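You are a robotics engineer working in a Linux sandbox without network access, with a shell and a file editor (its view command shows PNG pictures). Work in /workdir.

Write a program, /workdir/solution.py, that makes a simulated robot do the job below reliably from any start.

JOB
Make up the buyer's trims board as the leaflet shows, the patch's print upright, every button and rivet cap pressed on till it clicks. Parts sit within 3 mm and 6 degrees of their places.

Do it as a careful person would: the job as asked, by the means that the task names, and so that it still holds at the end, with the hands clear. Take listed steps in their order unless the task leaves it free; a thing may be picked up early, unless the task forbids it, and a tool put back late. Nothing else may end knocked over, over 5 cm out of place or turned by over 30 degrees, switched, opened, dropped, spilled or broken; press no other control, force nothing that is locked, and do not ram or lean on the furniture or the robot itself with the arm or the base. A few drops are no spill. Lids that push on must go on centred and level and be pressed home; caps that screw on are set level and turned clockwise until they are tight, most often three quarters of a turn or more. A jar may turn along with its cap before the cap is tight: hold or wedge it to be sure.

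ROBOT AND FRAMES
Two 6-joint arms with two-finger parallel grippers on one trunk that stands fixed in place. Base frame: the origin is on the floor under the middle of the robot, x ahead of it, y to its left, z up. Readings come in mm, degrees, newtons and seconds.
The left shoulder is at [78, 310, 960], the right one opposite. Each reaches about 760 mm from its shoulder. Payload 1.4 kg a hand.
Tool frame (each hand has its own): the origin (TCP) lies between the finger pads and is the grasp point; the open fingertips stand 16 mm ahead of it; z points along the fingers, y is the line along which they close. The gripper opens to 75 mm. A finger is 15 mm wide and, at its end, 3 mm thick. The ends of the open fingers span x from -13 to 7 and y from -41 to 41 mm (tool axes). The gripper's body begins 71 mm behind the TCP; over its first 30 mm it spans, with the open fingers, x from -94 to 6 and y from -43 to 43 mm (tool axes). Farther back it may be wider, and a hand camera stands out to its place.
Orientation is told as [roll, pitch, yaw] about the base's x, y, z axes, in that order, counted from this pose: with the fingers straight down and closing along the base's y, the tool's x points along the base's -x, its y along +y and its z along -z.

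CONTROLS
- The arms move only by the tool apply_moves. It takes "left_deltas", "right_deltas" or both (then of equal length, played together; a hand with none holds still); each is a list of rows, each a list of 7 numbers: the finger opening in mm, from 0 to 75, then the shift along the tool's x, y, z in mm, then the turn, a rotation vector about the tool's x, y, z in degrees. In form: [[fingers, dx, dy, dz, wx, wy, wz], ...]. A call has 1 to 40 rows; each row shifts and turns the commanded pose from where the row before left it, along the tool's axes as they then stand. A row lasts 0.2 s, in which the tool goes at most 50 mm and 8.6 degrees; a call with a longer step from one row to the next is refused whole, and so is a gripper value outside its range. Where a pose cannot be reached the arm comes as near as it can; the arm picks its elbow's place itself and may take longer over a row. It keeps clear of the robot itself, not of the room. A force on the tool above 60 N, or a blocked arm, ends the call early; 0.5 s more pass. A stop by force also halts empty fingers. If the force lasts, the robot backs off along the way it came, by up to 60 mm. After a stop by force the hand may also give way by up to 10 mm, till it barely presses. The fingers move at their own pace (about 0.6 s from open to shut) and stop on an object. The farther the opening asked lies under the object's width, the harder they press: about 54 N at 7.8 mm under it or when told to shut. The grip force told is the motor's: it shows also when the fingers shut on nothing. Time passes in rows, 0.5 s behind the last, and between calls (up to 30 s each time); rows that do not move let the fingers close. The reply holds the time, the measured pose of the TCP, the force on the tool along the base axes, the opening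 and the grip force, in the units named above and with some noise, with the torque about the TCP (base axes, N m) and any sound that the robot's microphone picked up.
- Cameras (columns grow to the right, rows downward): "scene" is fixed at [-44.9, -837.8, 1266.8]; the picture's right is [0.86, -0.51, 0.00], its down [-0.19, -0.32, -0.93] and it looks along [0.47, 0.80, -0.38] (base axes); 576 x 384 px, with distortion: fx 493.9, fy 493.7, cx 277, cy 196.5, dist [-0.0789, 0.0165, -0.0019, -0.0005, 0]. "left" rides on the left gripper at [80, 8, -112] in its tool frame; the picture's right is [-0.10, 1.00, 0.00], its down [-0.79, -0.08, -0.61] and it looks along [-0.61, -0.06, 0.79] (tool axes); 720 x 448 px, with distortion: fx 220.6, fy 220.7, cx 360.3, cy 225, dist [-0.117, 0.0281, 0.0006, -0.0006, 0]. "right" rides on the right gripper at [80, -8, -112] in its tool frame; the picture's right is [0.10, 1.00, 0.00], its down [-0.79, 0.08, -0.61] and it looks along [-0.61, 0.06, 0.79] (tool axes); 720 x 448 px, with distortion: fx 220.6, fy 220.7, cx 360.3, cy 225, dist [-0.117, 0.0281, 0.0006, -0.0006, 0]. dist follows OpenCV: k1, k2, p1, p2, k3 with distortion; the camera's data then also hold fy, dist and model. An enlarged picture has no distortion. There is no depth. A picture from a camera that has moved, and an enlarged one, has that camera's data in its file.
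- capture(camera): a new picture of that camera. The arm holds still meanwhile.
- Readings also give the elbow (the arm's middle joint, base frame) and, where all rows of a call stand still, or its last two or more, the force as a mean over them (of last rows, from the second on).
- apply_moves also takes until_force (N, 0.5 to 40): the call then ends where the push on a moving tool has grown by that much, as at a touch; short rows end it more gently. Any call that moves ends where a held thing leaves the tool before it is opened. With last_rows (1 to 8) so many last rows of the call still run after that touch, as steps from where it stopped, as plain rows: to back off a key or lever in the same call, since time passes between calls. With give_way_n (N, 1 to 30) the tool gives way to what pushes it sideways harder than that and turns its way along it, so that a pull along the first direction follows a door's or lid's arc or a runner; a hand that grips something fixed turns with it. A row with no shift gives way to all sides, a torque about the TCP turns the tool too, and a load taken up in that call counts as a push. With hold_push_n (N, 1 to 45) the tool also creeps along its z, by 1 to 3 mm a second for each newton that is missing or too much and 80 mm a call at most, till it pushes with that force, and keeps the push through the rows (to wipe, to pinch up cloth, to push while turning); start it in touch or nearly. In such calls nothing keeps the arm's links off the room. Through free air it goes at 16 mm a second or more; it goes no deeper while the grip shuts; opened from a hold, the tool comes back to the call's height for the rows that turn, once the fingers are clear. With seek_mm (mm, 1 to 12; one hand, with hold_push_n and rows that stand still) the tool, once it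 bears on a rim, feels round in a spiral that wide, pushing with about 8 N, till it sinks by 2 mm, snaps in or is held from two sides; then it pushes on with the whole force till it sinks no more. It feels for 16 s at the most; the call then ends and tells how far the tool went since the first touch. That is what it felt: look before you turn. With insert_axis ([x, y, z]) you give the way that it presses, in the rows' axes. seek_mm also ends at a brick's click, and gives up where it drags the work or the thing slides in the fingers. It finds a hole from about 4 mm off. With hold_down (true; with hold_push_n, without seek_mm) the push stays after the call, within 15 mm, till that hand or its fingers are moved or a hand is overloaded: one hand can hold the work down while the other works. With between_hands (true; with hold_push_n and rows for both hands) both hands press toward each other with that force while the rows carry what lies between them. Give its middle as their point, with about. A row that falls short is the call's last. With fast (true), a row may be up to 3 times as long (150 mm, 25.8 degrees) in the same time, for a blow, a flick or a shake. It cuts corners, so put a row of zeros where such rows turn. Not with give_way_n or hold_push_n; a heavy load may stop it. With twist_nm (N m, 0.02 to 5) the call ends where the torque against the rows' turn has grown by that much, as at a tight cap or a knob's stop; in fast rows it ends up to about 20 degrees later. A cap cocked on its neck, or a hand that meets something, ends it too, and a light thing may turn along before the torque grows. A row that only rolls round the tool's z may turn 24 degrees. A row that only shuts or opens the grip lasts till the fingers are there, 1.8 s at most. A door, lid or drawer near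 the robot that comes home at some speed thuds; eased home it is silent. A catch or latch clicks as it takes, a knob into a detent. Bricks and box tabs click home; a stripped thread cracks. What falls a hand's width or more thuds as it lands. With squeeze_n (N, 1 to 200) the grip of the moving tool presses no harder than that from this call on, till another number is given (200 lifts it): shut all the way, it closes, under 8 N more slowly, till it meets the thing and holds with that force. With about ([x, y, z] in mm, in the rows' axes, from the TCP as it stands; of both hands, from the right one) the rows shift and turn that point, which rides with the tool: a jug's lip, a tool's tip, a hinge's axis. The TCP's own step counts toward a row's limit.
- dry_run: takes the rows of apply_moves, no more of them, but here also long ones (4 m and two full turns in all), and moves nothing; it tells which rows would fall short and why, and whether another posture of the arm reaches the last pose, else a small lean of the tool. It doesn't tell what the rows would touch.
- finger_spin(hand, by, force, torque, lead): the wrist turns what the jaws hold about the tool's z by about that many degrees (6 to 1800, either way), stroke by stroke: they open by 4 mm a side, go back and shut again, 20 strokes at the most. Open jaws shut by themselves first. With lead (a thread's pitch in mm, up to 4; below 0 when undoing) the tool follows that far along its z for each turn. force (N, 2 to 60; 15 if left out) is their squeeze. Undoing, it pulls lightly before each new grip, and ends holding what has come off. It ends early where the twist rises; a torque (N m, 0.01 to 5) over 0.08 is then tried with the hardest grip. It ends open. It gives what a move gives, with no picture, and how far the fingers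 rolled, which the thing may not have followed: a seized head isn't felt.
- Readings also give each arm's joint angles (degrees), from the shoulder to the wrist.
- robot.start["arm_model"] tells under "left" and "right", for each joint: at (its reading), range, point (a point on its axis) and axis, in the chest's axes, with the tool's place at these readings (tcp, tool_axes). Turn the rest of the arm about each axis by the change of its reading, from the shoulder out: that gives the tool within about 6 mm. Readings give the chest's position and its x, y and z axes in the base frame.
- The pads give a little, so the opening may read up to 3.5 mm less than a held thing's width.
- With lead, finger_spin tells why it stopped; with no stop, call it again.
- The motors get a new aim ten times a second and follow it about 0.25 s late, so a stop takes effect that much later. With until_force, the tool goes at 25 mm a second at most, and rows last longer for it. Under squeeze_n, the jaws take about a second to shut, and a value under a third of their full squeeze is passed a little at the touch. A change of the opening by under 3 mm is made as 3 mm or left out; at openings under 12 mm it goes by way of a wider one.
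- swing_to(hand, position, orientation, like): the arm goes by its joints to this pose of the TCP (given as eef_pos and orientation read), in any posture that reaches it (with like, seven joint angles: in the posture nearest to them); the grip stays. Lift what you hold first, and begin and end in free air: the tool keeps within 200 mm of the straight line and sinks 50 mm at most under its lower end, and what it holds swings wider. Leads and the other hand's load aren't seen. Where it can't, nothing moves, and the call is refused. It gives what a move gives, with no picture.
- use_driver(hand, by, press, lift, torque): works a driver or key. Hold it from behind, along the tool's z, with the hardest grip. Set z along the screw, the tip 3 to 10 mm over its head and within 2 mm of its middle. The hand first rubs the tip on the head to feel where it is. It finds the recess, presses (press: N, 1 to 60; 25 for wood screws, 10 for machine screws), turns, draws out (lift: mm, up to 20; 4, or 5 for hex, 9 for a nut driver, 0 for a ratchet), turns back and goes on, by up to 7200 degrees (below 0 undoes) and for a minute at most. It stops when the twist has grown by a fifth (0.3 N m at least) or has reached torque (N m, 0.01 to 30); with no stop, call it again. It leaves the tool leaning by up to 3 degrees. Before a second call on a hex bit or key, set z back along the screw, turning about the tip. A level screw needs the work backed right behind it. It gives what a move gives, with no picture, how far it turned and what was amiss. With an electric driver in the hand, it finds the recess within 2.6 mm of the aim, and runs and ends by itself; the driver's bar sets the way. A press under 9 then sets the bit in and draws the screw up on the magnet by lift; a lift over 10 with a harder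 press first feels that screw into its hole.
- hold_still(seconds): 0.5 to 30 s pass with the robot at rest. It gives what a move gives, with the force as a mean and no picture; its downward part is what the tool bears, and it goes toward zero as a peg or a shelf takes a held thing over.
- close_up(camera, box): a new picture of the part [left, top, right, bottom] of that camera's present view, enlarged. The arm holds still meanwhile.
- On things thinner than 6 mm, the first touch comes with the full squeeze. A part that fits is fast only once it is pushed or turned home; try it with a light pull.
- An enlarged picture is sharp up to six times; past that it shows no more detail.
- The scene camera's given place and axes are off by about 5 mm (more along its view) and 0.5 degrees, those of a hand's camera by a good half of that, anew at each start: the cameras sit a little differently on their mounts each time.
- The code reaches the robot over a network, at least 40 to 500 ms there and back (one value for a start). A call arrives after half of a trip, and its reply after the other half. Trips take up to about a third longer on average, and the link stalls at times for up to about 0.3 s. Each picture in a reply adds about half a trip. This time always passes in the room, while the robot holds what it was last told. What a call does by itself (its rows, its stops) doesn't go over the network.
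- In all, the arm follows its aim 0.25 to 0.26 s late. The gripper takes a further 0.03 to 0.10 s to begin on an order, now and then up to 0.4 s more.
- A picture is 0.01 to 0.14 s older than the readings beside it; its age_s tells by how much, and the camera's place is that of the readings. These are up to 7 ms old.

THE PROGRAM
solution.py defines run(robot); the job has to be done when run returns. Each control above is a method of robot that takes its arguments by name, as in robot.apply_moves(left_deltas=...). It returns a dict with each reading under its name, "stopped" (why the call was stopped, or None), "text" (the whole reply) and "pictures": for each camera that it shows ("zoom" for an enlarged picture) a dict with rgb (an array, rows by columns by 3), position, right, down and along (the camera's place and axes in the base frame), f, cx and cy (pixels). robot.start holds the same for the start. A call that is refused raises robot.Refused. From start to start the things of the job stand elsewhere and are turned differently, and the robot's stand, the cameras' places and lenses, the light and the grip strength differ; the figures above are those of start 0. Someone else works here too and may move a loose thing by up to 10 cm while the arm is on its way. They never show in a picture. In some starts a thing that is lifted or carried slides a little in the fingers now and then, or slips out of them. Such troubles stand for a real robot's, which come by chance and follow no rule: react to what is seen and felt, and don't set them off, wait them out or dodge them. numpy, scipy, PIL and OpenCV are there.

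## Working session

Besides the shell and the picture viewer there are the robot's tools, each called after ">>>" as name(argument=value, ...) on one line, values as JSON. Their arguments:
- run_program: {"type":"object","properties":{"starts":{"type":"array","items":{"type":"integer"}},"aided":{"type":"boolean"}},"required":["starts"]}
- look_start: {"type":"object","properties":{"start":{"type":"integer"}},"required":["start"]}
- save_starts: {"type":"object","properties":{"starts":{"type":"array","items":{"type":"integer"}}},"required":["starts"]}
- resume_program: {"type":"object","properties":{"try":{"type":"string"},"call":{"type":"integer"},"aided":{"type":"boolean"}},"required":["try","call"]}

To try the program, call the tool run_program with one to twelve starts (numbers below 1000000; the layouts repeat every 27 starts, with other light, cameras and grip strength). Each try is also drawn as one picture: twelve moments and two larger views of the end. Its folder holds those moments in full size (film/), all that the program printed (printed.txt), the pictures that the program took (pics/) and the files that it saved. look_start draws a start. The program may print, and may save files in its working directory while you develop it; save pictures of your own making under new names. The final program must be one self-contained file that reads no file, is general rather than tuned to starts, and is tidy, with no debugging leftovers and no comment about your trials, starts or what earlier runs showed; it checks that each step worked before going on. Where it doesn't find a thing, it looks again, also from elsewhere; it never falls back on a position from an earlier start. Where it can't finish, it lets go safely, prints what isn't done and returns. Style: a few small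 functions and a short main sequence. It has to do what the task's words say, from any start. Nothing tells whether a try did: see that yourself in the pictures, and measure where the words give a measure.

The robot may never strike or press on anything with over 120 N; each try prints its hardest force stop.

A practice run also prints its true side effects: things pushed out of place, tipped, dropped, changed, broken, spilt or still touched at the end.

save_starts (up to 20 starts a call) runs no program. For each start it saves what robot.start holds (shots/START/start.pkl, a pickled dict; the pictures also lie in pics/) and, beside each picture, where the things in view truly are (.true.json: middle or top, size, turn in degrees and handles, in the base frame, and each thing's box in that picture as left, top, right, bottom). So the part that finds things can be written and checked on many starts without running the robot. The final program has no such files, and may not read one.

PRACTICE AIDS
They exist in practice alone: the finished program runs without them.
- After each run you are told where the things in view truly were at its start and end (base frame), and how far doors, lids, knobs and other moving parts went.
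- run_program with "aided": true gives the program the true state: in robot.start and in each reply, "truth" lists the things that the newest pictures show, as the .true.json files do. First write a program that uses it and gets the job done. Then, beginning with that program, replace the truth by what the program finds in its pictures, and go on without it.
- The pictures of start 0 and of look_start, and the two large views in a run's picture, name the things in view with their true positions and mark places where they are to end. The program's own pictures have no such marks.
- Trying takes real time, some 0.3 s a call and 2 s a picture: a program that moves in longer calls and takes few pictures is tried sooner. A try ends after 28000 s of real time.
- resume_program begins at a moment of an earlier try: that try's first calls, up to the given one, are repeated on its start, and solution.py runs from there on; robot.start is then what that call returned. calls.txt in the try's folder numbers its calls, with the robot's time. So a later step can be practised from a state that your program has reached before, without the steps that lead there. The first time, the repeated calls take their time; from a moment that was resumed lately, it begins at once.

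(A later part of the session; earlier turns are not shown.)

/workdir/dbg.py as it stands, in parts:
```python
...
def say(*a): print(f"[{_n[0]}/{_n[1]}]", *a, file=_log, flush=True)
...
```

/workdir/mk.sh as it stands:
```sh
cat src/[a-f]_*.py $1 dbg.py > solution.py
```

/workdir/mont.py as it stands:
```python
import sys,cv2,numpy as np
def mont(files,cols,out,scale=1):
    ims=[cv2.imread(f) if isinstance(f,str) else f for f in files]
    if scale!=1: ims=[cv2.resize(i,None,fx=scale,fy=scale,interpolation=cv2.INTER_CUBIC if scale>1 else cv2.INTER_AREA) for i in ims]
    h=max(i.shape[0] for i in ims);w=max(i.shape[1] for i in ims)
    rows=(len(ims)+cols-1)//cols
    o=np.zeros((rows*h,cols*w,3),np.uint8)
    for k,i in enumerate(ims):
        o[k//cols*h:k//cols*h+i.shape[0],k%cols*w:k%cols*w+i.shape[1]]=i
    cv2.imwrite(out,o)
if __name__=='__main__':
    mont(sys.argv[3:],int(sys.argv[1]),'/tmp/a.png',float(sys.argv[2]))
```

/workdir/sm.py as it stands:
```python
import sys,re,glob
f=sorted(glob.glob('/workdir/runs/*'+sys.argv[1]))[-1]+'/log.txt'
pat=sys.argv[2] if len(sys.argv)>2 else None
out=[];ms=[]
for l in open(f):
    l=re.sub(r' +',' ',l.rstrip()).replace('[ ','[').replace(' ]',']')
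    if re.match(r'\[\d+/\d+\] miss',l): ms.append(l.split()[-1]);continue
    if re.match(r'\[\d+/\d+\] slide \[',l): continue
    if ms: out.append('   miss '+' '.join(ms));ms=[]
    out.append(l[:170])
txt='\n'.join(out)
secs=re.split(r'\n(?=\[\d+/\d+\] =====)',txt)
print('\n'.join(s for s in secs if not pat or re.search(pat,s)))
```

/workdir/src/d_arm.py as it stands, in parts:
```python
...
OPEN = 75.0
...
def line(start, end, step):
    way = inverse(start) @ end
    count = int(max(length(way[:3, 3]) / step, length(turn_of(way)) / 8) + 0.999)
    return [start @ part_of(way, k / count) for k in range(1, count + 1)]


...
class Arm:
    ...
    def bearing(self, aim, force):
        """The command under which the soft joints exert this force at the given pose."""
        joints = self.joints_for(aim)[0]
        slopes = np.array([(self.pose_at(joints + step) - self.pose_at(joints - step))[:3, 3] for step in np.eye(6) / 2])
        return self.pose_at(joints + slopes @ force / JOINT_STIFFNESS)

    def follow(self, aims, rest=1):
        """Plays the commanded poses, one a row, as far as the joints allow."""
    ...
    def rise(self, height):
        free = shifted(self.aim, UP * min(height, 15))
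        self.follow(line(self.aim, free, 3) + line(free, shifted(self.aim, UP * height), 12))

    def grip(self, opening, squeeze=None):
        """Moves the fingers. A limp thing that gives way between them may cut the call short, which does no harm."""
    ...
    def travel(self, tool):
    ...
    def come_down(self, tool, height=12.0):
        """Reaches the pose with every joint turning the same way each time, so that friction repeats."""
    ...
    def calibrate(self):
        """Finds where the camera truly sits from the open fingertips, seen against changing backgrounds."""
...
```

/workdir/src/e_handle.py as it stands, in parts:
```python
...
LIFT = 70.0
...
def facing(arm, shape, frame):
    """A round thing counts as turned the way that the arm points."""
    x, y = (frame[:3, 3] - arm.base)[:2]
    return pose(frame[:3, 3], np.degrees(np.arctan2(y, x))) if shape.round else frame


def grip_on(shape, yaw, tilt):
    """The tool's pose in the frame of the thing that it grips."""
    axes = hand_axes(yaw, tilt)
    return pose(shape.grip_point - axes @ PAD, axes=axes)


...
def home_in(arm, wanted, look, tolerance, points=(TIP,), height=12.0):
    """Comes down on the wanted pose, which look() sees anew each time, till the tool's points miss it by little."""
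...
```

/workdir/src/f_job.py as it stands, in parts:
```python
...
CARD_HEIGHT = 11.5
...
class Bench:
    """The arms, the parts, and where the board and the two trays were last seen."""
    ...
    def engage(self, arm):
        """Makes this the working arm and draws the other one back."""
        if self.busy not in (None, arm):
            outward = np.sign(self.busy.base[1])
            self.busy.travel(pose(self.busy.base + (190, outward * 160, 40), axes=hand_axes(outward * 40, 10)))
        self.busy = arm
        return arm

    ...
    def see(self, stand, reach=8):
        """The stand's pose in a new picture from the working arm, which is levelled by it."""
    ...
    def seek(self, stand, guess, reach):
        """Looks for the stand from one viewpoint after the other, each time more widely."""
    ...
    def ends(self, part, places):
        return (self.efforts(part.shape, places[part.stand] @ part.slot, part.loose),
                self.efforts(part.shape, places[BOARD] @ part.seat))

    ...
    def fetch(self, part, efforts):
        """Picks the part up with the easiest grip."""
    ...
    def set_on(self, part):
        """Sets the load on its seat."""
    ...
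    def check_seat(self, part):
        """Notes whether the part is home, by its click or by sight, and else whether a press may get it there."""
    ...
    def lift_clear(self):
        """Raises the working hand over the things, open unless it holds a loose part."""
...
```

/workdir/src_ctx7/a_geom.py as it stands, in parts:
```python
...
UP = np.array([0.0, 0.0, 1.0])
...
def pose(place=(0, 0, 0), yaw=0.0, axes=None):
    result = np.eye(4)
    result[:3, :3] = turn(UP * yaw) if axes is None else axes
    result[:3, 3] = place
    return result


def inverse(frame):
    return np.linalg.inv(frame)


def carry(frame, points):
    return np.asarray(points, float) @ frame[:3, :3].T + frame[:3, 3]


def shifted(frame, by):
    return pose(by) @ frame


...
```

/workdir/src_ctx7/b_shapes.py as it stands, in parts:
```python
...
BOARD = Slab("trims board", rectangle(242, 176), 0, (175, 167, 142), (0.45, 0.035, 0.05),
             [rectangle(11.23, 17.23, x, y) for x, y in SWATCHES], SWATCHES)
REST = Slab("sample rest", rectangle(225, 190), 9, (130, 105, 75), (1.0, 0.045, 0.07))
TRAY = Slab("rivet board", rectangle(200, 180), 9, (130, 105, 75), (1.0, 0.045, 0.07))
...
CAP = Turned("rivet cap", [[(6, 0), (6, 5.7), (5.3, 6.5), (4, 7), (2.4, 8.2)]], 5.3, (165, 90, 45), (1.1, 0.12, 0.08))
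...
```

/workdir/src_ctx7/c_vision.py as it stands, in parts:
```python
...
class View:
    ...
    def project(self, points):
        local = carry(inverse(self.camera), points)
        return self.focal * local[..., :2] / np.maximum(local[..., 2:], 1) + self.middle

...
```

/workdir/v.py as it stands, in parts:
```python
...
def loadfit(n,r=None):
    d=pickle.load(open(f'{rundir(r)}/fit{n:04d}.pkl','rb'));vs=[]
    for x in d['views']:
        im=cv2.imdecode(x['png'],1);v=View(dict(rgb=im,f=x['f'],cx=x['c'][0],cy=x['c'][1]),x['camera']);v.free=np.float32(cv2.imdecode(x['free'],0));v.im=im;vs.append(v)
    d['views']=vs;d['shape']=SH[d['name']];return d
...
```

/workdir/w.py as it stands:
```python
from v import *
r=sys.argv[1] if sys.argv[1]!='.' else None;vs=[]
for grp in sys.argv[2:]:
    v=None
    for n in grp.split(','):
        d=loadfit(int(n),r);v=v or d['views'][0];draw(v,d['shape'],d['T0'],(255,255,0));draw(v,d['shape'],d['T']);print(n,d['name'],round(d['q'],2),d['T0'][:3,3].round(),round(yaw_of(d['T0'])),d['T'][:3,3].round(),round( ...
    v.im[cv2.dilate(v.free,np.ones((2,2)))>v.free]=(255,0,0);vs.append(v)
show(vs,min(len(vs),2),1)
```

```bash
cd /workdir && python3 sm.py 047_start240 'silver' | cut -c1-140 | grep -v "push" | head -60; python3 sm.py 047_start219 'stopped' | cut -c1-120 | head -70
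```

```text
[127/475] ===== silver button [-94. 24.]
[127/475] grip right yaw 0 tilt 10 0.3
   miss 0.96 1.57 2.04 1.37
[132/492] gripped [-0.87 0.01 -1.18] 17.8
[134/497] held q0.95 [0.08 -0.04 0.12] 17.8
   miss 2.65 2.62 2.58 0.22
[140/508] held q0.94 [-0.05 -0.02 0.05] 17.8
[140/508] lowered [0.39 -0.14 1.26] 0
[142/517] seat [0.7 0.21 0.92]
[142/518] grip right yaw 0 tilt 5 0.1
   miss 2.16 1.42 0.99
[148/539] seat [0.37 0.59 -0.41]
[148/540] grip left yaw 0 tilt 10 0.2
   miss 1.9 1.01
[153/562] seat [0.57 -0.41 -0.81]
[153/563] grip right yaw 0 tilt 5 0.2
   miss 1.84 0.91
[158/586] seat [0.47 0.27 -0.01]
[158/587] grip left yaw 0 tilt 10 0.2
   miss 0.21
[162/608] seat [0.56 -0.55 -0.84]
[162/609] grip right yaw 50 tilt 10 5.1
   miss 1.87 0.57
[165/625] TEXT apply_moves heard: snap
[100/273] ===== gold button [-94. 60.]
[100/273] grip right yaw 0 tilt 20 2.9
   miss 1.38 0.13 0.76
[104/288] gripped [0.45 0.27 0.26] 17.6
[106/293] held q0.96 [0.14 -0.03 0.27] 17.6
   miss 4.71 0.45
[110/300] held q0.92 [0.1 -0.01 -0.1] 17.6
[110/300] lowered [-0.45 0.49 1.1] 0
[110/301] push 4 [-0.4 -1.7 8.3] [471.7 28.6 765.8]
[110/302] push 9 [-0.7 -1.8 12.7] [471. 27.9 765.1]
[110/303] push 15 [-2.3 -2.1 16.7] [470.8 27.2 764.2]
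[112/309] seat [-0.98 0.89 0.61]
[112/310] grip left yaw 0 tilt 15 0.6
   miss 1.6 1.07
[115/322] push 5 [-0.9 -0.3 8.2] [474.1 29.6 775.6]
[115/323] push 10 [-0.8 -0.4 13.2] [473.8 29.9 774.9]
[115/324] push 16 [-3.9 1.5 18.] [473. 30.1 773.8]
[115/325] push 24 [-1. 0.6 26.5] [470.6 31.3 770.9]
[115/326] push 33 [-2.8 0.4 31.8] [468.2 32.1 763.8]
[115/327] push 42 [-0.8 -0.6 41.9] [467. 32.3 762.2]
[117/331] seat [0.31 0.52 -0.11]
[117/332] grip right yaw 0 tilt 20 2.1
   miss 2.65 1.22 1.97 0.19
[122/348] push 5 [-1.3 0.3 6.8] [475.1 31.7 772.6]
[122/349] push 10 [-3.4 -2.3 11.2] [474.4 31.5 771.7]
[122/350] push 16 [-1.4 -1.1 17.5] [474.3 30.8 770.6]
[122/351] push 24 [-3.3 -1.6 26.] [472.2 28.5 767.9]
[122/352] push 33 [-1.3 -1.9 32.5] [468.7 26.4 761.7]
[122/353] push 42 [0.8 -0.3 40.2] [467.7 25.6 760.]
[122/354] TEXT apply_moves stopped in row 11 (right hand): the arm was blocked (hand on something outside); the commande
[122/354] (trouble) the right arm stopped in row 11 (right hand): the arm was bl
[124/358] seat [-0.89 0.66 0.74]
[124/359] grip left yaw 0 tilt 15 0.6
   miss 0.33
[126/369] push 5 [-1.2 -0.4 8.4] [474.9 32.2 775.7]
[126/370] push 10 [-0.8 0.7 13.2] [474.3 32.2 774.9]
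[126/371] push 16 [-2.7 1.9 18.5] [473.3 32.5 773.6]
[126/372] push 24 [-1.8 0.8 25.8] [471.7 33.6 771.3]
[126/373] push 33 [-2.3 2.1 32.9] [468.8 34.9 765.]
[126/374] TEXT apply_moves heard: snap
[126/374] push 42 [1.1 -1.7 41.3] [467.7 35.3 762.8]
[140/431] ===== black button [-94. -12.]
[140/431] grip right yaw 0 tilt 15 0.7
   miss 0.53 0.92
[143/444] gripped [-0.09 0.55 0.19] 17.9
[145/449] held q0.93 [0.16 -0.07 0.28] 17.9
   miss 4.12 0.65
[149/456] held q0.91 [0.11 0.03 -0.11] 17.9
[149/456] lowered [-0.6 -0.09 1.16] 0
[149/457] push 4 [-2.6 -3.6 6.6] [400.7 33. 768.3]
[149/458] push 9 [-0.5 -2.6 10.2] [400.5 32.8 767.6]
[149/459] push 15 [-2.3 -3.5 17.] [400.3 32.3 767.]
[151/465] seat [-1.06 0.38 0.7]
[151/466] grip left yaw 0 tilt 10 0.1
   miss 1.1 1.15
[154/478] push 5 [0.8 -1.9 8.8] [404.3 34.5 775.8]
[154/479] push 10 [-0.5 -0.6 11.8] [403.7 34.5 775.2]
[154/480] push 16 [-1.8 1.1 18.5] [403.2 34.2 774.5]
[154/481] push 24 [-2. 0.4 26.6] [403. 34.7 773.2]
[154/482] TEXT apply_moves stopped in row 9 (left hand): the force on the tool passed its limit at 60 N (the readings ar
[154/482] (trouble) the left arm stopped in row 9 (left hand): the force on the
[156/486] seat [0.31 0.56 -0.73]
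[156/487] grip right yaw 0 tilt 15 0.5
   miss 2.58 0.33
[159/499] push 5 [-0.3 0.4 8.4] [403.2 34.8 773.7]
[159/500] push 10 [0.9 -0.1 12.2] [402.9 34.4 772.9]
[159/501] push 16 [-1.5 -1.2 17.3] [402.6 34. 772.]
[159/502] push 24 [-1.6 -1.8 25.9] [401.7 32.3 770.3]
[159/503] TEXT apply_moves heard: snap
[159/503] push 33 [-3. -3.1 32.7] [399.2 29.5 764.4]
```

```bash
cd /workdir && python3 sm.py 047_start240 'button' | cut -c1-110 | grep -E "=====|grip |seat|snap|push (33|42|49|55)" | head -120
```

```text
[101/373] ===== gold button [-94. 60.]
[101/373] grip right yaw 0 tilt 10 0.3
[112/408] seat [0.34 0.49 1.23]
[112/409] grip left yaw 0 tilt 5 0.2
[117/429] push 33 [1.2 -3. 31.1] [327.1 -15.9 769.4]
[117/430] push 42 [-0.2 0.4 40.] [326.2 -16.1 767.5]
[119/434] seat [0.42 -1.02 -1.21]
[119/435] grip right yaw 0 tilt 5 0.2
[123/451] push 33 [-0.8 -2.1 33.] [334.3 -4.5 770.4]
[123/452] push 42 [-2. -3.5 42.1] [334. -4.9 769.6]
[123/453] push 49 [1.4 -0.6 49.6] [333.7 -5.1 769.2]
[125/457] seat [0.54 0.26 -0.1]
[125/458] grip left yaw 0 tilt 5 0.2
[127/472] TEXT apply_moves heard: snap
[127/472] push 33 [-0.5 -0.6 31.1] [325.4 -13.6 769.3]
[127/475] ===== silver button [-94. 24.]
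[127/475] grip right yaw 0 tilt 10 0.3
[142/517] seat [0.7 0.21 0.92]
[142/518] grip right yaw 0 tilt 5 0.1
[146/534] push 33 [1.4 0.7 34.1] [346.6 -36. 770.3]
[146/535] push 42 [-0.8 -1.1 42.2] [346.6 -36.3 770.1]
[148/539] seat [0.37 0.59 -0.41]
[148/540] grip left yaw 0 tilt 10 0.2
[151/556] push 33 [0.3 -0.5 30.8] [338.8 -48.6 769.7]
[151/557] push 42 [1.3 -2.8 38.8] [337.5 -48.6 768.2]
[151/558] push 49 [2.1 -3.1 45.] [336.4 -48.2 766.7]
[153/562] seat [0.57 -0.41 -0.81]
[153/563] grip right yaw 0 tilt 5 0.2
[156/579] push 33 [1.3 0.5 33.8] [347.1 -35.4 770.4]
[156/580] push 42 [-0.5 -1.7 41.7] [346.8 -35.7 769.9]
[156/581] push 49 [0.1 -1.8 48.2] [346.5 -35.9 769.5]
[156/582] push 55 [-1.2 -1.8 54.1] [345.9 -36.2 769.1]
[158/586] seat [0.47 0.27 -0.01]
[158/587] grip left yaw 0 tilt 10 0.2
[160/601] push 33 [-1. 0.2 30.4] [338.5 -46.3 769.7]
[160/602] push 42 [-0.7 -0.9 38.3] [337.5 -46.6 768.3]
[160/603] push 49 [-2.9 2.7 46.3] [335.8 -46.1 766.7]
[160/604] push 55 [0.1 -1.2 50.7] [335.1 -46.8 765.7]
[162/608] seat [0.56 -0.55 -0.84]
[162/609] grip right yaw 50 tilt 10 5.1
[165/625] TEXT apply_moves heard: snap
[165/625] push 33 [-0.6 -2. 34.2] [341.9 -36.3 770.1]
[165/628] ===== black button [-94. -12.]
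[165/628] grip right yaw 0 tilt 10 0.2
[177/662] seat [0.75 0.31 0.66]
[177/663] grip right yaw 0 tilt 5 0.1
[179/675] push 33 [-0.5 -3.2 33.3] [362.2 -68.6 770.3]
[179/676] push 42 [1.5 -0.1 42.9] [362. -69.1 769.7]
[182/680] seat [0.29 -0.1 0.06]
[182/681] grip left yaw 0 tilt 15 0.4
[186/699] push 33 [-0.7 -0.6 31.] [350.4 -77. 770.3]
[186/700] push 42 [1. -2.5 38.1] [348.7 -77.4 768.3]
[186/701] push 49 [0.1 -1.2 44.4] [347.4 -77.5 766.5]
[188/705] seat [0.62 -0.86 -0.81]
[188/706] grip right yaw 0 tilt 5 0.1
[192/724] push 33 [0.4 -0.1 33.9] [360.3 -68.4 770.8]
[192/725] push 42 [2.2 -0.1 44.5] [359.8 -68.6 770.3]
[192/726] push 49 [-3. -3.7 49.6] [359.5 -68.5 769.5]
[192/727] push 55 [-1.3 -1.4 55.] [359.4 -68.8 769.3]
[195/731] seat [0.4 -0.12 -0.49]
[195/732] grip left yaw 0 tilt 15 0.4
[197/746] TEXT apply_moves heard: snap
[197/746] push 33 [1.3 -2.9 32.7] [347.5 -76.1 770.4]
[197/749] ===== red button [-94. -48.]
[197/749] grip right yaw 0 tilt 10 0.2
[209/786] seat [-0.07 0.4 1.94]
[209/787] grip right yaw 0 tilt 5 0.1
[215/807] push 33 [-0.3 -1.1 32.9] [368.4 -94. 770.4]
[215/808] push 42 [-1.3 -2.7 42.7] [368.1 -94.2 770.]
[217/812] seat [0.3 0.23 0.52]
[217/813] grip left yaw 0 tilt 15 0.9
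[220/829] push 33 [-2. 0.7 31.7] [356.9 -101.8 769.8]
[220/830] push 42 [1. -2.3 39.1] [355.2 -102. 767.7]
[220/831] push 49 [-1.4 -0.7 45.1] [354.2 -101.7 765.9]
[222/835] seat [0.37 -0.04 0.3]
[222/836] grip right yaw 0 tilt 5 0.1
[225/852] push 33 [-1.6 -2.4 34.4] [367.3 -94.9 770.9]
[225/853] push 42 [-0.7 -1. 41.9] [367.1 -95.4 770.1]
[225/854] push 49 [-1.5 -1.7 48.8] [366.6 -95.2 769.8]
[225/855] push 55 [1.2 0.6 54.4] [366.6 -95.4 769.6]
[227/859] seat [0.01 -0.12 -0.13]
[227/860] grip left yaw 0 tilt 15 0.8
[230/876] TEXT apply_moves heard: snap
[230/876] push 33 [-1.7 0.6 32.3] [355.6 -102.2 769.8]
```

```bash
cd /workdir && cat > pr.py <<'E'
import re,glob,sys,numpy as np,collections
np.set_printoptions(precision=2,suppress=True,linewidth=200)
num=lambda s:[float(x) for x in re.findall(r'-?\d+\.?\d*',s)]
rows=[]
for f in sorted(sum((glob.glob(f'runs/{a}*/log.txt') for a in sys.argv[1:]),[])):
    pressing=False;cur=None
    for l in open(f):
        b=l.partition('] ')[2].strip()
        if b.startswith('====='): name=b.split()[1]; pressing=False;cur=None
        if b.startswith('gripped'):
            pressing=False
            if cur: cur['bad']=1
            cur=None
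        if b.startswith('seat'): pressing=True
        if b.startswith('grip ') and pressing:
            cur=dict(run=f[5:-8],name=name,side=b.split()[1],yaw=num(b)[0],tilt=num(b)[1],snap=0,F=0,bad=0,miss=None,n=l.split(']')[0]);rows.append(cur)
        if cur and b.startswith('miss'): cur['miss']=num(b)[:3]
        if cur and b.startswith('push'): cur['F']=num(b)[0]
        if cur and 'heard: snap' in b: cur['snap']=1
rows=[r for r in rows if not r['bad'] and r['miss']]
if __name__=='__main__':
  for kind,names in (('button',('gold','silver','black','red')),('cap',('rivet',))):
    for t in range(0,41,5):
        x=[r for r in rows if r['name'] in names and r['tilt']==t]
        if x: print(kind,t,len(x),'fail',[(r['run'][-3:],r['side'][0],r['miss'][:2],r['F']) for r in x if not r['snap']])
E
python3 pr.py 038 040 042 043; echo; python3 pr.py 047
```

```text
button 0 6 fail [('162', 'l', [-0.7, -0.19], 55.0), ('162', 'l', [-1.11, -0.5], 55.0), ('211', 'r', [-0.68, -0.41], 55.0)]
button 5 29 fail [('t23', 'l', [-0.51, -0.65], 50.0), ('t23', 'l', [-0.27, 0.79], 50.0), ('t23', 'l', [-0.21, 1.04], 50.0), ('t23', 'l', [-0.76, 0.8], 50.0), ('t24', 'l', [0.11, -0.11], 50.0), ('205', 'l', [-0.16, 0.09], 55.0)]
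button 10 35 fail [('t13', 'l', [0.41, 0.51], 50.0), ('t23', 'l', [-0.8, -0.17], 50.0), ('125', 'l', [-0.83, 0.57], 55.0), ('176', 'r', [-0.02, 0.29], 55.0), ('176', 'r', [0.38, 0.45], 55.0), ('206', 'l', [-0.91, -0.28], 55.0), ('206', 'l', [0.7, -0.84], 55.0)]
button 15 15 fail [('t10', 'l', [-0.48, -0.38], 50.0), ('119', 'l', [-0.42, 0.15], 55.0), ('170', 'l', [-0.07, 0.19], 55.0)]
button 20 3 fail [('162', 'r', [0.07, 0.5], 42.0)]
button 25 2 fail [('t10', 'r', [0.77, -0.76], 33.0), ('t23', 'r', [0.61, -0.55], 33.0)]
cap 0 12 fail []
cap 5 55 fail [('170', 'l', [-0.04, -0.72], 55.0)]
cap 10 80 fail []
cap 15 33 fail []
cap 20 14 fail []
cap 25 4 fail []

button 5 12 fail [('240', 'l', [0.47, 0.05], 42.0), ('240', 'r', [-0.23, -0.9], 49.0), ('240', 'r', [0.76, -0.76], 42.0), ('240', 'r', [-0.13, 0.99], 55.0), ('240', 'r', [0.28, -0.29], 42.0), ('240', 'r', [1.01, 0.78], 55.0), ('240', 'r', [0.82, -0.74], 42.0), ('240', 'r', [0.84, -0.31], 55.0)]
button 10 12 fail [('219', 'l', [-0.06, 1.38], 24.0), ('228', 'l', [-0.23, 0.57], 42.0), ('240', 'l', [-0.93, 0.47], 49.0), ('240', 'l', [-0.09, -0.19], 55.0)]
button 15 9 fail [('219', 'l', [0.8, 0.81], 42.0), ('240', 'l', [-0.1, 0.22], 49.0), ('240', 'l', [0.41, -0.11], 49.0)]
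button 20 2 fail [('219', 'r', [0.04, -0.2], 42.0)]
cap 0 3 fail [('217', 'l', [-0.12, -0.13], 42.0)]
cap 5 13 fail []
cap 10 18 fail [('232', 'l', [0.24, 0.73], 42.0)]
cap 15 7 fail [('232', 'l', [-0.22, 0.48], 42.0), ('240', 'l', [0.35, 0.04], 42.0)]
cap 20 3 fail []
```

```bash
cd /workdir && cat vv.py; python3 w.py 047_start240 142 148 >/dev/null; cp /tmp/a.png /tmp/b.png; python3 - <<'E'
import sys;sys.argv=['x']
from v import *
ims=[]
for n in (146,151,156,160,165,127):
    d=loadfit(n,'047_start240');v=d['views'][0]
    y=60 if n==127 else 24
    p=v.project(carry(d['T'],(-94,y,15))).astype(int)
    im=np.uint8(v.rgb.clip(0,255));im=cv2.copyMakeBorder(im,60,60,60,60,0)[p[1]+10:p[1]+110,p[0]+10:p[0]+110]
    ims.append(cv2.resize(im,(480,480),interpolation=cv2.INTER_CUBIC))
a=np.vstack([np.hstack(ims[:3]),np.hstack(ims[3:])])
b=cv2.imread('/tmp/b.png')
cv2.imwrite('/tmp/a.png',np.vstack([b,a[...,::-1]]))
E
```

```text
from v import *
size=int(sys.argv[1]);out=[]
for a in sys.argv[2:]:
    if '_' in a: r=a;continue
    d=loadfit(int(a),r);out.append(crop(d['views'][-1],d['shape'],d['T'],size,f"{r[9:]}:{a} q{d['q']:.2f}"))
mont(out,min(len(out),1800//size),'/tmp/a.png')
```

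View /tmp/a.png

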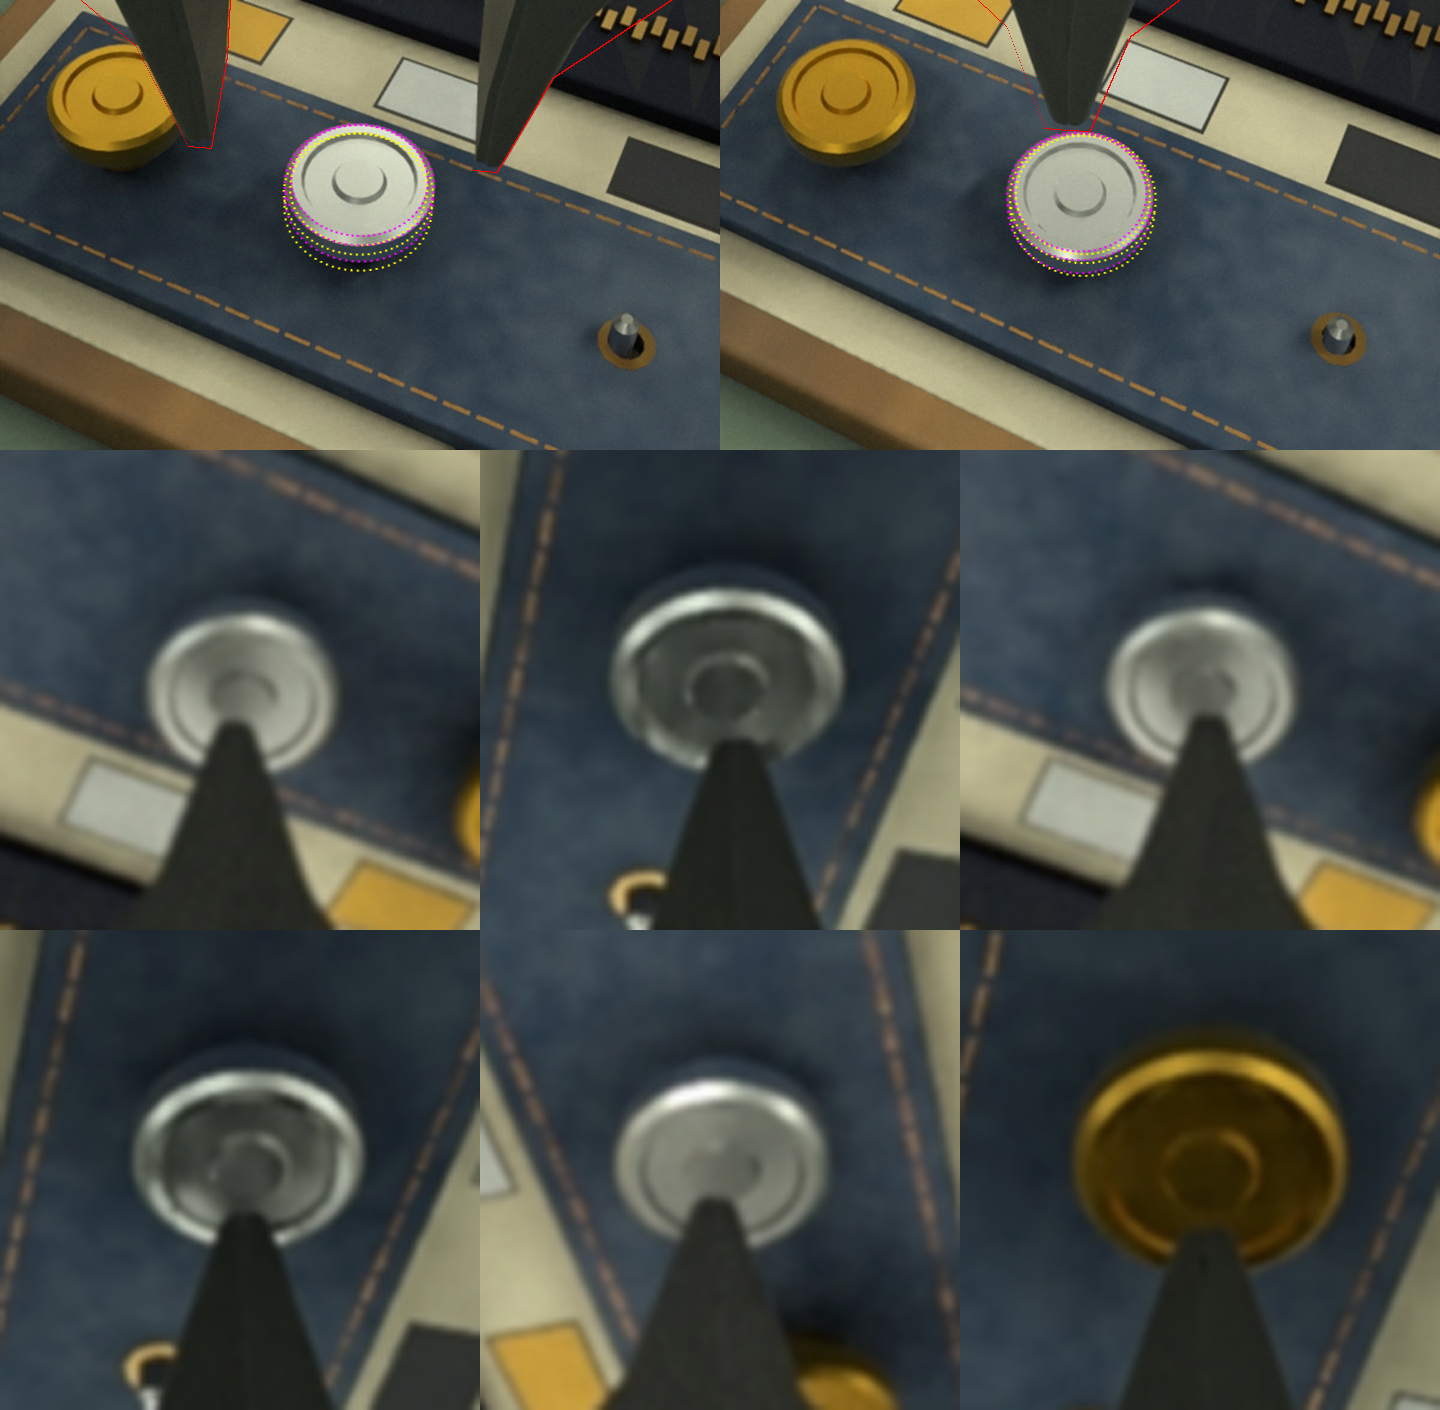

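```bash
cd /workdir && grep survey runs/047_start240/log.txt; cat > mainQ.py <<'E'


def scan(b, part, side, tilt, xs, forces):
    shape = part.shape
    top = pose(carry(part.seat, UP * shape.height))
    arm = b.engage(b.arms[side])
    tool = facing(arm, CAP, b.places[BOARD] @ top) @ grip_on(CAP, 0, tilt)
    arm.travel(shifted(tool, UP * LIFT)); arm.grip(0, 20); arm.clicked = False
    b.see(BOARD, 35); height = 4.5; res = []
    for x in xs:
        def above(board): return pose((board @ top)[:3, 3] + UP * height - tool[:3, :3] @ (x, 0, 16), axes=tool[:3, :3])
        try:
            wanted = home_in(arm, above(b.see(BOARD)), lambda: above(b.see(BOARD)), (0.7, 0.8, 3))
        except Trouble: continue
        arm.come_down(shifted(wanted, -UP * (height + 2)), height + 14)
        rest = arm.aim
        arm.follow(line(arm.aim, arm.bearing(rest, -UP * 8), 4), 2)
        board = b.see(BOARD); c = carry(inverse(arm.tool), (board @ top)[:3, 3]); t0 = np.degrees(np.arcsin(-arm.tool[2, 0]))
        f = None
        try:
            for force in forces:
                arm.follow(line(arm.aim, arm.bearing(rest, -UP * force), 4), 2)
                f = round(arm.force[2])
                if arm.clicked: break
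            board = b.see(BOARD); c2 = carry(inverse(arm.tool), (board @ top)[:3, 3]); t1 = np.degrees(np.arcsin(-arm.tool[2, :2]))
        except Trouble: c2 = t1 = None
        say('SCAN', shape.name, side, tilt, x, 'centre in tool', c, round(t0, 1), '->', c2, t1, f, 'SNAP' if arm.clicked else '')
        arm.follow(line(arm.aim, rest, 6)); arm.rise(15)
        if arm.clicked: break
    arm.rise(45); arm.clicked = False; part.done = True


def run(robot):
    robot.start['pictures'] = {**robot.capture(camera='left')['pictures'], **robot.capture(camera='right')['pictures']}
    robot.start['stopped'] = None
    b = Bench(robot)
    for arm in b.arms: arm.grip(OPEN); arm.rise(40)
    for arm in b.arms: b.busy = arm; b.engage(None)
    for arm in b.arms: b.engage(arm).calibrate()
    b.seek(BOARD, pose((440, 0, 750)), 320)
    beside = b.places[BOARD][:3, 3] - UP * CARD_HEIGHT
    b.places[REST] = pose(beside + (0, 300, 0)); b.seek(TRAY, pose(beside + (50, -260, 0)), 220)
    for p in b.parts[:4]: p.stand, p.slot, p.done = BOARD, p.seat, True
    F, Bk = np.arange(8, -6, -1.0), np.arange(-4, 10, 1.0)
    plan = [(1, 5, F), (1, 5, Bk), (0, 15, F), (0, 15, Bk), (1, 5, F), (1, 5, Bk[3:]), (0, 15, F), (0, 15, Bk[5:]), (1, 15, F), (1, 15, Bk[5:])]
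    for part, (side, tilt, xs) in zip(b.parts[4:], plan):
        b.tried = {}; b.lift_clear()
        s, e = b.ends(part, b.places); b.fetch(part, s + e); b.set_on(part); b.check_seat(part); b.lift_clear()
        if not part.done: scan(b, part, side, tilt, xs, (22, 27, 31, 35) if part.shape is not CAP else (24, 29, 33, 37))
E
sh mk.sh mainQ.py
```

```text
[15/53] survey [(array([0., 0., 0.]), 0), (array([452.,  13., 750.]), 20), (array([464., 302., 735.]), -72), (array([ 547., -246.,  727.]), -85)]
```

>>> resume_program(try="047_start240", call=373)

```text
start 240: the program ran to its end; ended at 2502 s after 1053 calls; force stops 0; side effects: none; picture: runs/048_start240/film.png
truly, at the start (base frame, mm): trims board middle [457.0, 30.0, 752.0], turned 22.0 degrees; button fly sample middle [434.0, 385.0, 752.0], turned -71.0 degrees; zip sample middle [456.0, 324.0, 754.0], turned -71.0 degrees; waistband patch middle [533.0, 262.0, 752.0], turned -71.0 degrees; pocket sample middle [444.0, 231.0, 752.0], turned -71.0 degrees; sample spool middle [588.0, -168.0, 760.0], turned -85.0 degrees; sample spool middle [601.0, -318.0, 760.0], turned -85.0 degrees; fly button middle [487.0, -277.0, 756.0], turned -85.0 degrees; fly button middle [479.0, -178.0, 756.0], turned -85.0 degrees; fly button middle [492.0, -327.0, 756.0], turned -85.0 degrees; fly button middle [483.0, -228.0, 756.0], turned -85.0 degrees; rivet cap middle [533.0, -173.0, 755.0], turned -85.0 degrees; rivet cap middle [538.0, -223.0, 755.0], turned -85.0 degrees; rivet cap middle [542.0, -273.0, 755.0], turned -85.0 degrees; rivet cap middle [546.0, -323.0, 755.0], turned -85.0 degrees; rivet board middle [545.0, -247.0, 743.0], turned -85.0 degrees
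truly, at the end (base frame, mm): trims board middle [445.0, -17.0, 752.0], turned 22.0 degrees; button fly sample middle [356.0, -48.0, 747.0], turned 22.0 degrees; zip sample middle [406.0, -27.0, 749.0], turned 22.0 degrees; waistband patch middle [475.0, 55.0, 747.0], turned 22.0 degrees; pocket sample middle [475.0, -37.0, 747.0], turned 21.0 degrees; sample spool middle [559.0, -171.0, 760.0], turned -87.0 degrees; sample spool middle [568.0, -320.0, 760.0], turned -86.0 degrees; fly button middle [336.0, 3.0, 755.0], turned -41.0 degrees; fly button middle [349.0, -31.0, 755.0], turned -63.0 degrees; fly button middle [363.0, -64.0, 755.0], turned -42.0 degrees; fly button middle [377.0, -97.0, 756.0], turned -72.0 degrees; rivet cap middle [381.0, 35.0, 754.0], turned -55.0 degrees; rivet cap middle [432.0, -89.0, 754.0], turned -63.0 degrees; rivet cap middle [449.0, 44.0, 754.0], turned -46.0 degrees; rivet cap middle [502.0, 65.0, 754.0], turned -39.0 degrees; rivet cap middle [450.0, -22.0, 754.0], turned -66.0 degrees
```

```bash
cd /workdir && grep -E "SCAN|Trace|Error" runs/048_start240/log.txt | sed 's/  */ /g; s/.*SCAN//; s/centre in tool//' | cut -c1-130
```

```text
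 gold button 1 5 8.0  [ 7.34 -0.18 17.69] 5.2 -> [ 7.95 -0.27 16.16] [5.16 0.1 ] 36 
 gold button 1 5 7.0  [ 6.24 0.39 16.54] 5.1 -> [ 6.83 0.59 16.49] [ 5.55 -0.07] 35 
 gold button 1 5 6.0  [ 6.28 0.5 16.59] 5.1 -> [ 6.42 0.78 16.64] [ 5.09 -0.07] 34 SNAP
 silver button 1 5 -4.0  [-5.99 0.67 17.93] 5.1 -> [-6.29 0.44 16.19] [5.06 0.13] 35 
 silver button 1 5 -3.0  [-3.88 0.55 16.56] 5.0 -> [-4.02 0.65 16.55] [ 4.98 -0.2 ] 35 
 silver button 1 5 -2.0  [-1.57 0.03 16.64] 5.3 -> [-1.69 0.23 16.59] [5.33 0.02] 35 
 silver button 1 5 -1.0  [-1.05 -0.22 16.6 ] 4.8 -> [-1.33 0.06 16.73] [ 5.15 -0.13] 36 
 silver button 1 5 0.0  [-0.43 -1.46 16.63] 4.9 -> [-0.56 -1.65 16.59] [5.12 0.12] 36 
 silver button 1 5 1.0  [ 0.23 1.83 16.63] 5.1 -> [ 0.03 2.23 16.49] [5.08 0.41] 37 
 silver button 1 5 2.0  [ 1.72 -0.76 16.68] 5.1 -> [ 1.52 -0.52 16.73] [ 5.61 -0.19] 37 
 silver button 1 5 3.0  [ 1.5 0.53 16.64] 5.1 -> [ 1.3 0.89 16.59] [5.27 0.08] 35 
 silver button 1 5 4.0  [ 4.28 0.75 16.66] 5.4 -> [ 4.41 1.18 16.67] [ 5.56 -0.19] 36 SNAP
 black button 0 15 8.0  [ 7.25 -0.2 17.26] 15.0 -> [ 6.74 0.08 16.05] [14.84 0.73] 29 SNAP
 red button 0 15 -4.0  [-4.64 -0.84 19.18] 14.8 -> [-5.82 -1.45 17.43] [14.52 0.39] 33 
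 rivet cap 1 5 8.0  [ 6.66 -1.18 17.62] 5.0 -> [ 6.43 -1.2 16.19] [ 4.72 -0.01] 37 SNAP
 rivet cap 1 5 -1.0  [-1.28 0.12 18.08] 5.3 -> [-1.77 0.33 16.89] [5.28 0.11] 37 SNAP
 rivet cap 0 15 8.0  [ 8.14 -1.3 17.56] 15.3 -> [ 7.47 -1. 16.31] [15.13 0.09] 31 SNAP
 rivet cap 0 15 1.0  [ 1.76 -0.44 18.24] 15.0 -> [ 0.62 -0.15 17.54] [14.94 0.2 ] 35 
 rivet cap 0 15 2.0  [ 2.29 1.14 18.27] 15.4 -> [ 1.13 1.71 17.59] [15.21 0.15] 35 
 rivet cap 0 15 3.0  [ 4.27 0.93 18.17] 15.4 -> [ 3.15 1.42 17.49] [15.37 0.06] 37 
 rivet cap 0 15 4.0  [ 5.84 -0.57 18.01] 15.5 -> [ 4.85 -0.11 17.32] [15.64 0.11] 34 
 rivet cap 0 15 5.0  [ 4.9 1.26 18.03] 15.2 -> [ 3.79 1.9 17.39] [15.37 0.15] 35 
 rivet cap 0 15 6.0  [ 6.86 1.51 17.74] 15.3 -> [ 5.94 2.2 16.93] [15.67 0.32] 36 
 rivet cap 0 15 7.0  [ 6.63 -0.88 17.75] 15.1 -> [ 5.68 -0.5 17.23] [14.97 0.02] 35 
 rivet cap 0 15 8.0  [ 7.26 -0.06 17.65] 15.2 -> [ 6.39 0.45 16.53] [15.25 0.09] 35 SNAP
 rivet cap 1 15 8.0  [ 8.58 -0.83 17.24] 15.0 -> [ 8.63 -0.83 16.13] [14.97 0.08] 37 
 rivet cap 1 15 7.0  [ 8.25 0.86 17.34] 15.2 -> [ 8.24 1.27 16.22] [14.94 0.08] 37 
 rivet cap 1 15 6.0  [ 7.78 -0.21 17.44] 15.3 -> [ 7.24 -0.16 16.24] [15.1 0.05] 39 SNAP
 rivet cap 1 15 1.0  [ 2.37 0.48 18.23] 15.3 -> [ 1.35 1.13 17.5 ] [15.14 0.2 ] 38 
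 rivet cap 1 15 2.0  [ 4.57 0.5 18.11] 15.3 -> [ 3.63 1.24 17.43] [15. 0.39] 38 
 rivet cap 1 15 3.0  [ 3.56 -1.38 18.14] 15.0 -> [ 2.99 -1.2 16.54] [14.9 0.03] 36 SNAP
```

```bash
cd /workdir && grep -A22 "SCAN red" runs/048_start240/log.txt | sed 's/  */ /g' | cut -c1-200
```

```text
[152/458] SCAN red button 0 15 -4.0 centre in tool [-4.64 -0.84 19.18] 14.8 -> [-5.82 -1.45 17.43] [14.52 0.39] 33 
[217/500] grip right yaw 0 tilt 15 0.7
[219/509] miss [ 0.12 -2.37 -0.33] 0.8
[220/511] miss [-0.54 -0.25 -0.63] 0.61
[220/513] gripped [ 0.16 -0.27 0.11] 10.8
[223/518] held q1.00 [ 0.34 -0.04 -0.02] 10.8
[224/520] miss [ 1.97 -0.98 0.34] 2.45
[225/522] miss [-1.51 -2.35 -1.18] 3.16
[226/524] miss [-0.3 -1.9 0.76] 2.16
[227/526] miss [ 0.37 -1.01 1.66] 1.45
[229/529] held q0.96 [-0.2 -0.01 0.17] 10.8
[229/529] lowered [0.91 0.3 0.66] 0 
[229/530] push 4 [-0.2 -0.1 6.9] [380.6 30.7 767.4]
[229/531] push 9 [-2. -3. 10.6] [380. 30.8 767.1]
[229/532] push 15 [-0.5 -0.6 17.3] [380. 30.2 766.5]
[231/538] seat [0.48 0.5 1.21] 
[234/546] miss [-0.97 -2.79 -1.37] 3.79
[235/548] miss [ 0.13 0.18 -1.35] 0.53
[236/555] TEXT apply_moves heard: snap
[237/556] SCAN rivet cap 1 5 8.0 centre in tool [ 6.66 -1.18 17.62] 5.0 -> [ 6.43 -1.2 16.19] [ 4.72 -0.01] 37 SNAP
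[237/559] grip right yaw 0 tilt 10 0.5
[239/566] miss [ 0.05 -1.95 -0.5 ] 0.67
[240/568] miss [ 1.47 0.56 -0.61] 1.01
```

```bash
cd /workdir && python3 w.py 048_start240 149 152 153 156
```

```text
149 trims board 0.94 [440. -35. 752.] 21 [438. -35. 749.] 21 0.3
152 trims board 0.92 [422. -11. 749.] 21 [431. -31. 736.] 20 2.0
153 trims board 0.43 [432. -32. 737.] 20 [420. -31. 761.] 21 2.3
156 trims board 0.38 [432. -32. 737.] 20 [427. -41. 754.] 20 4.6
```

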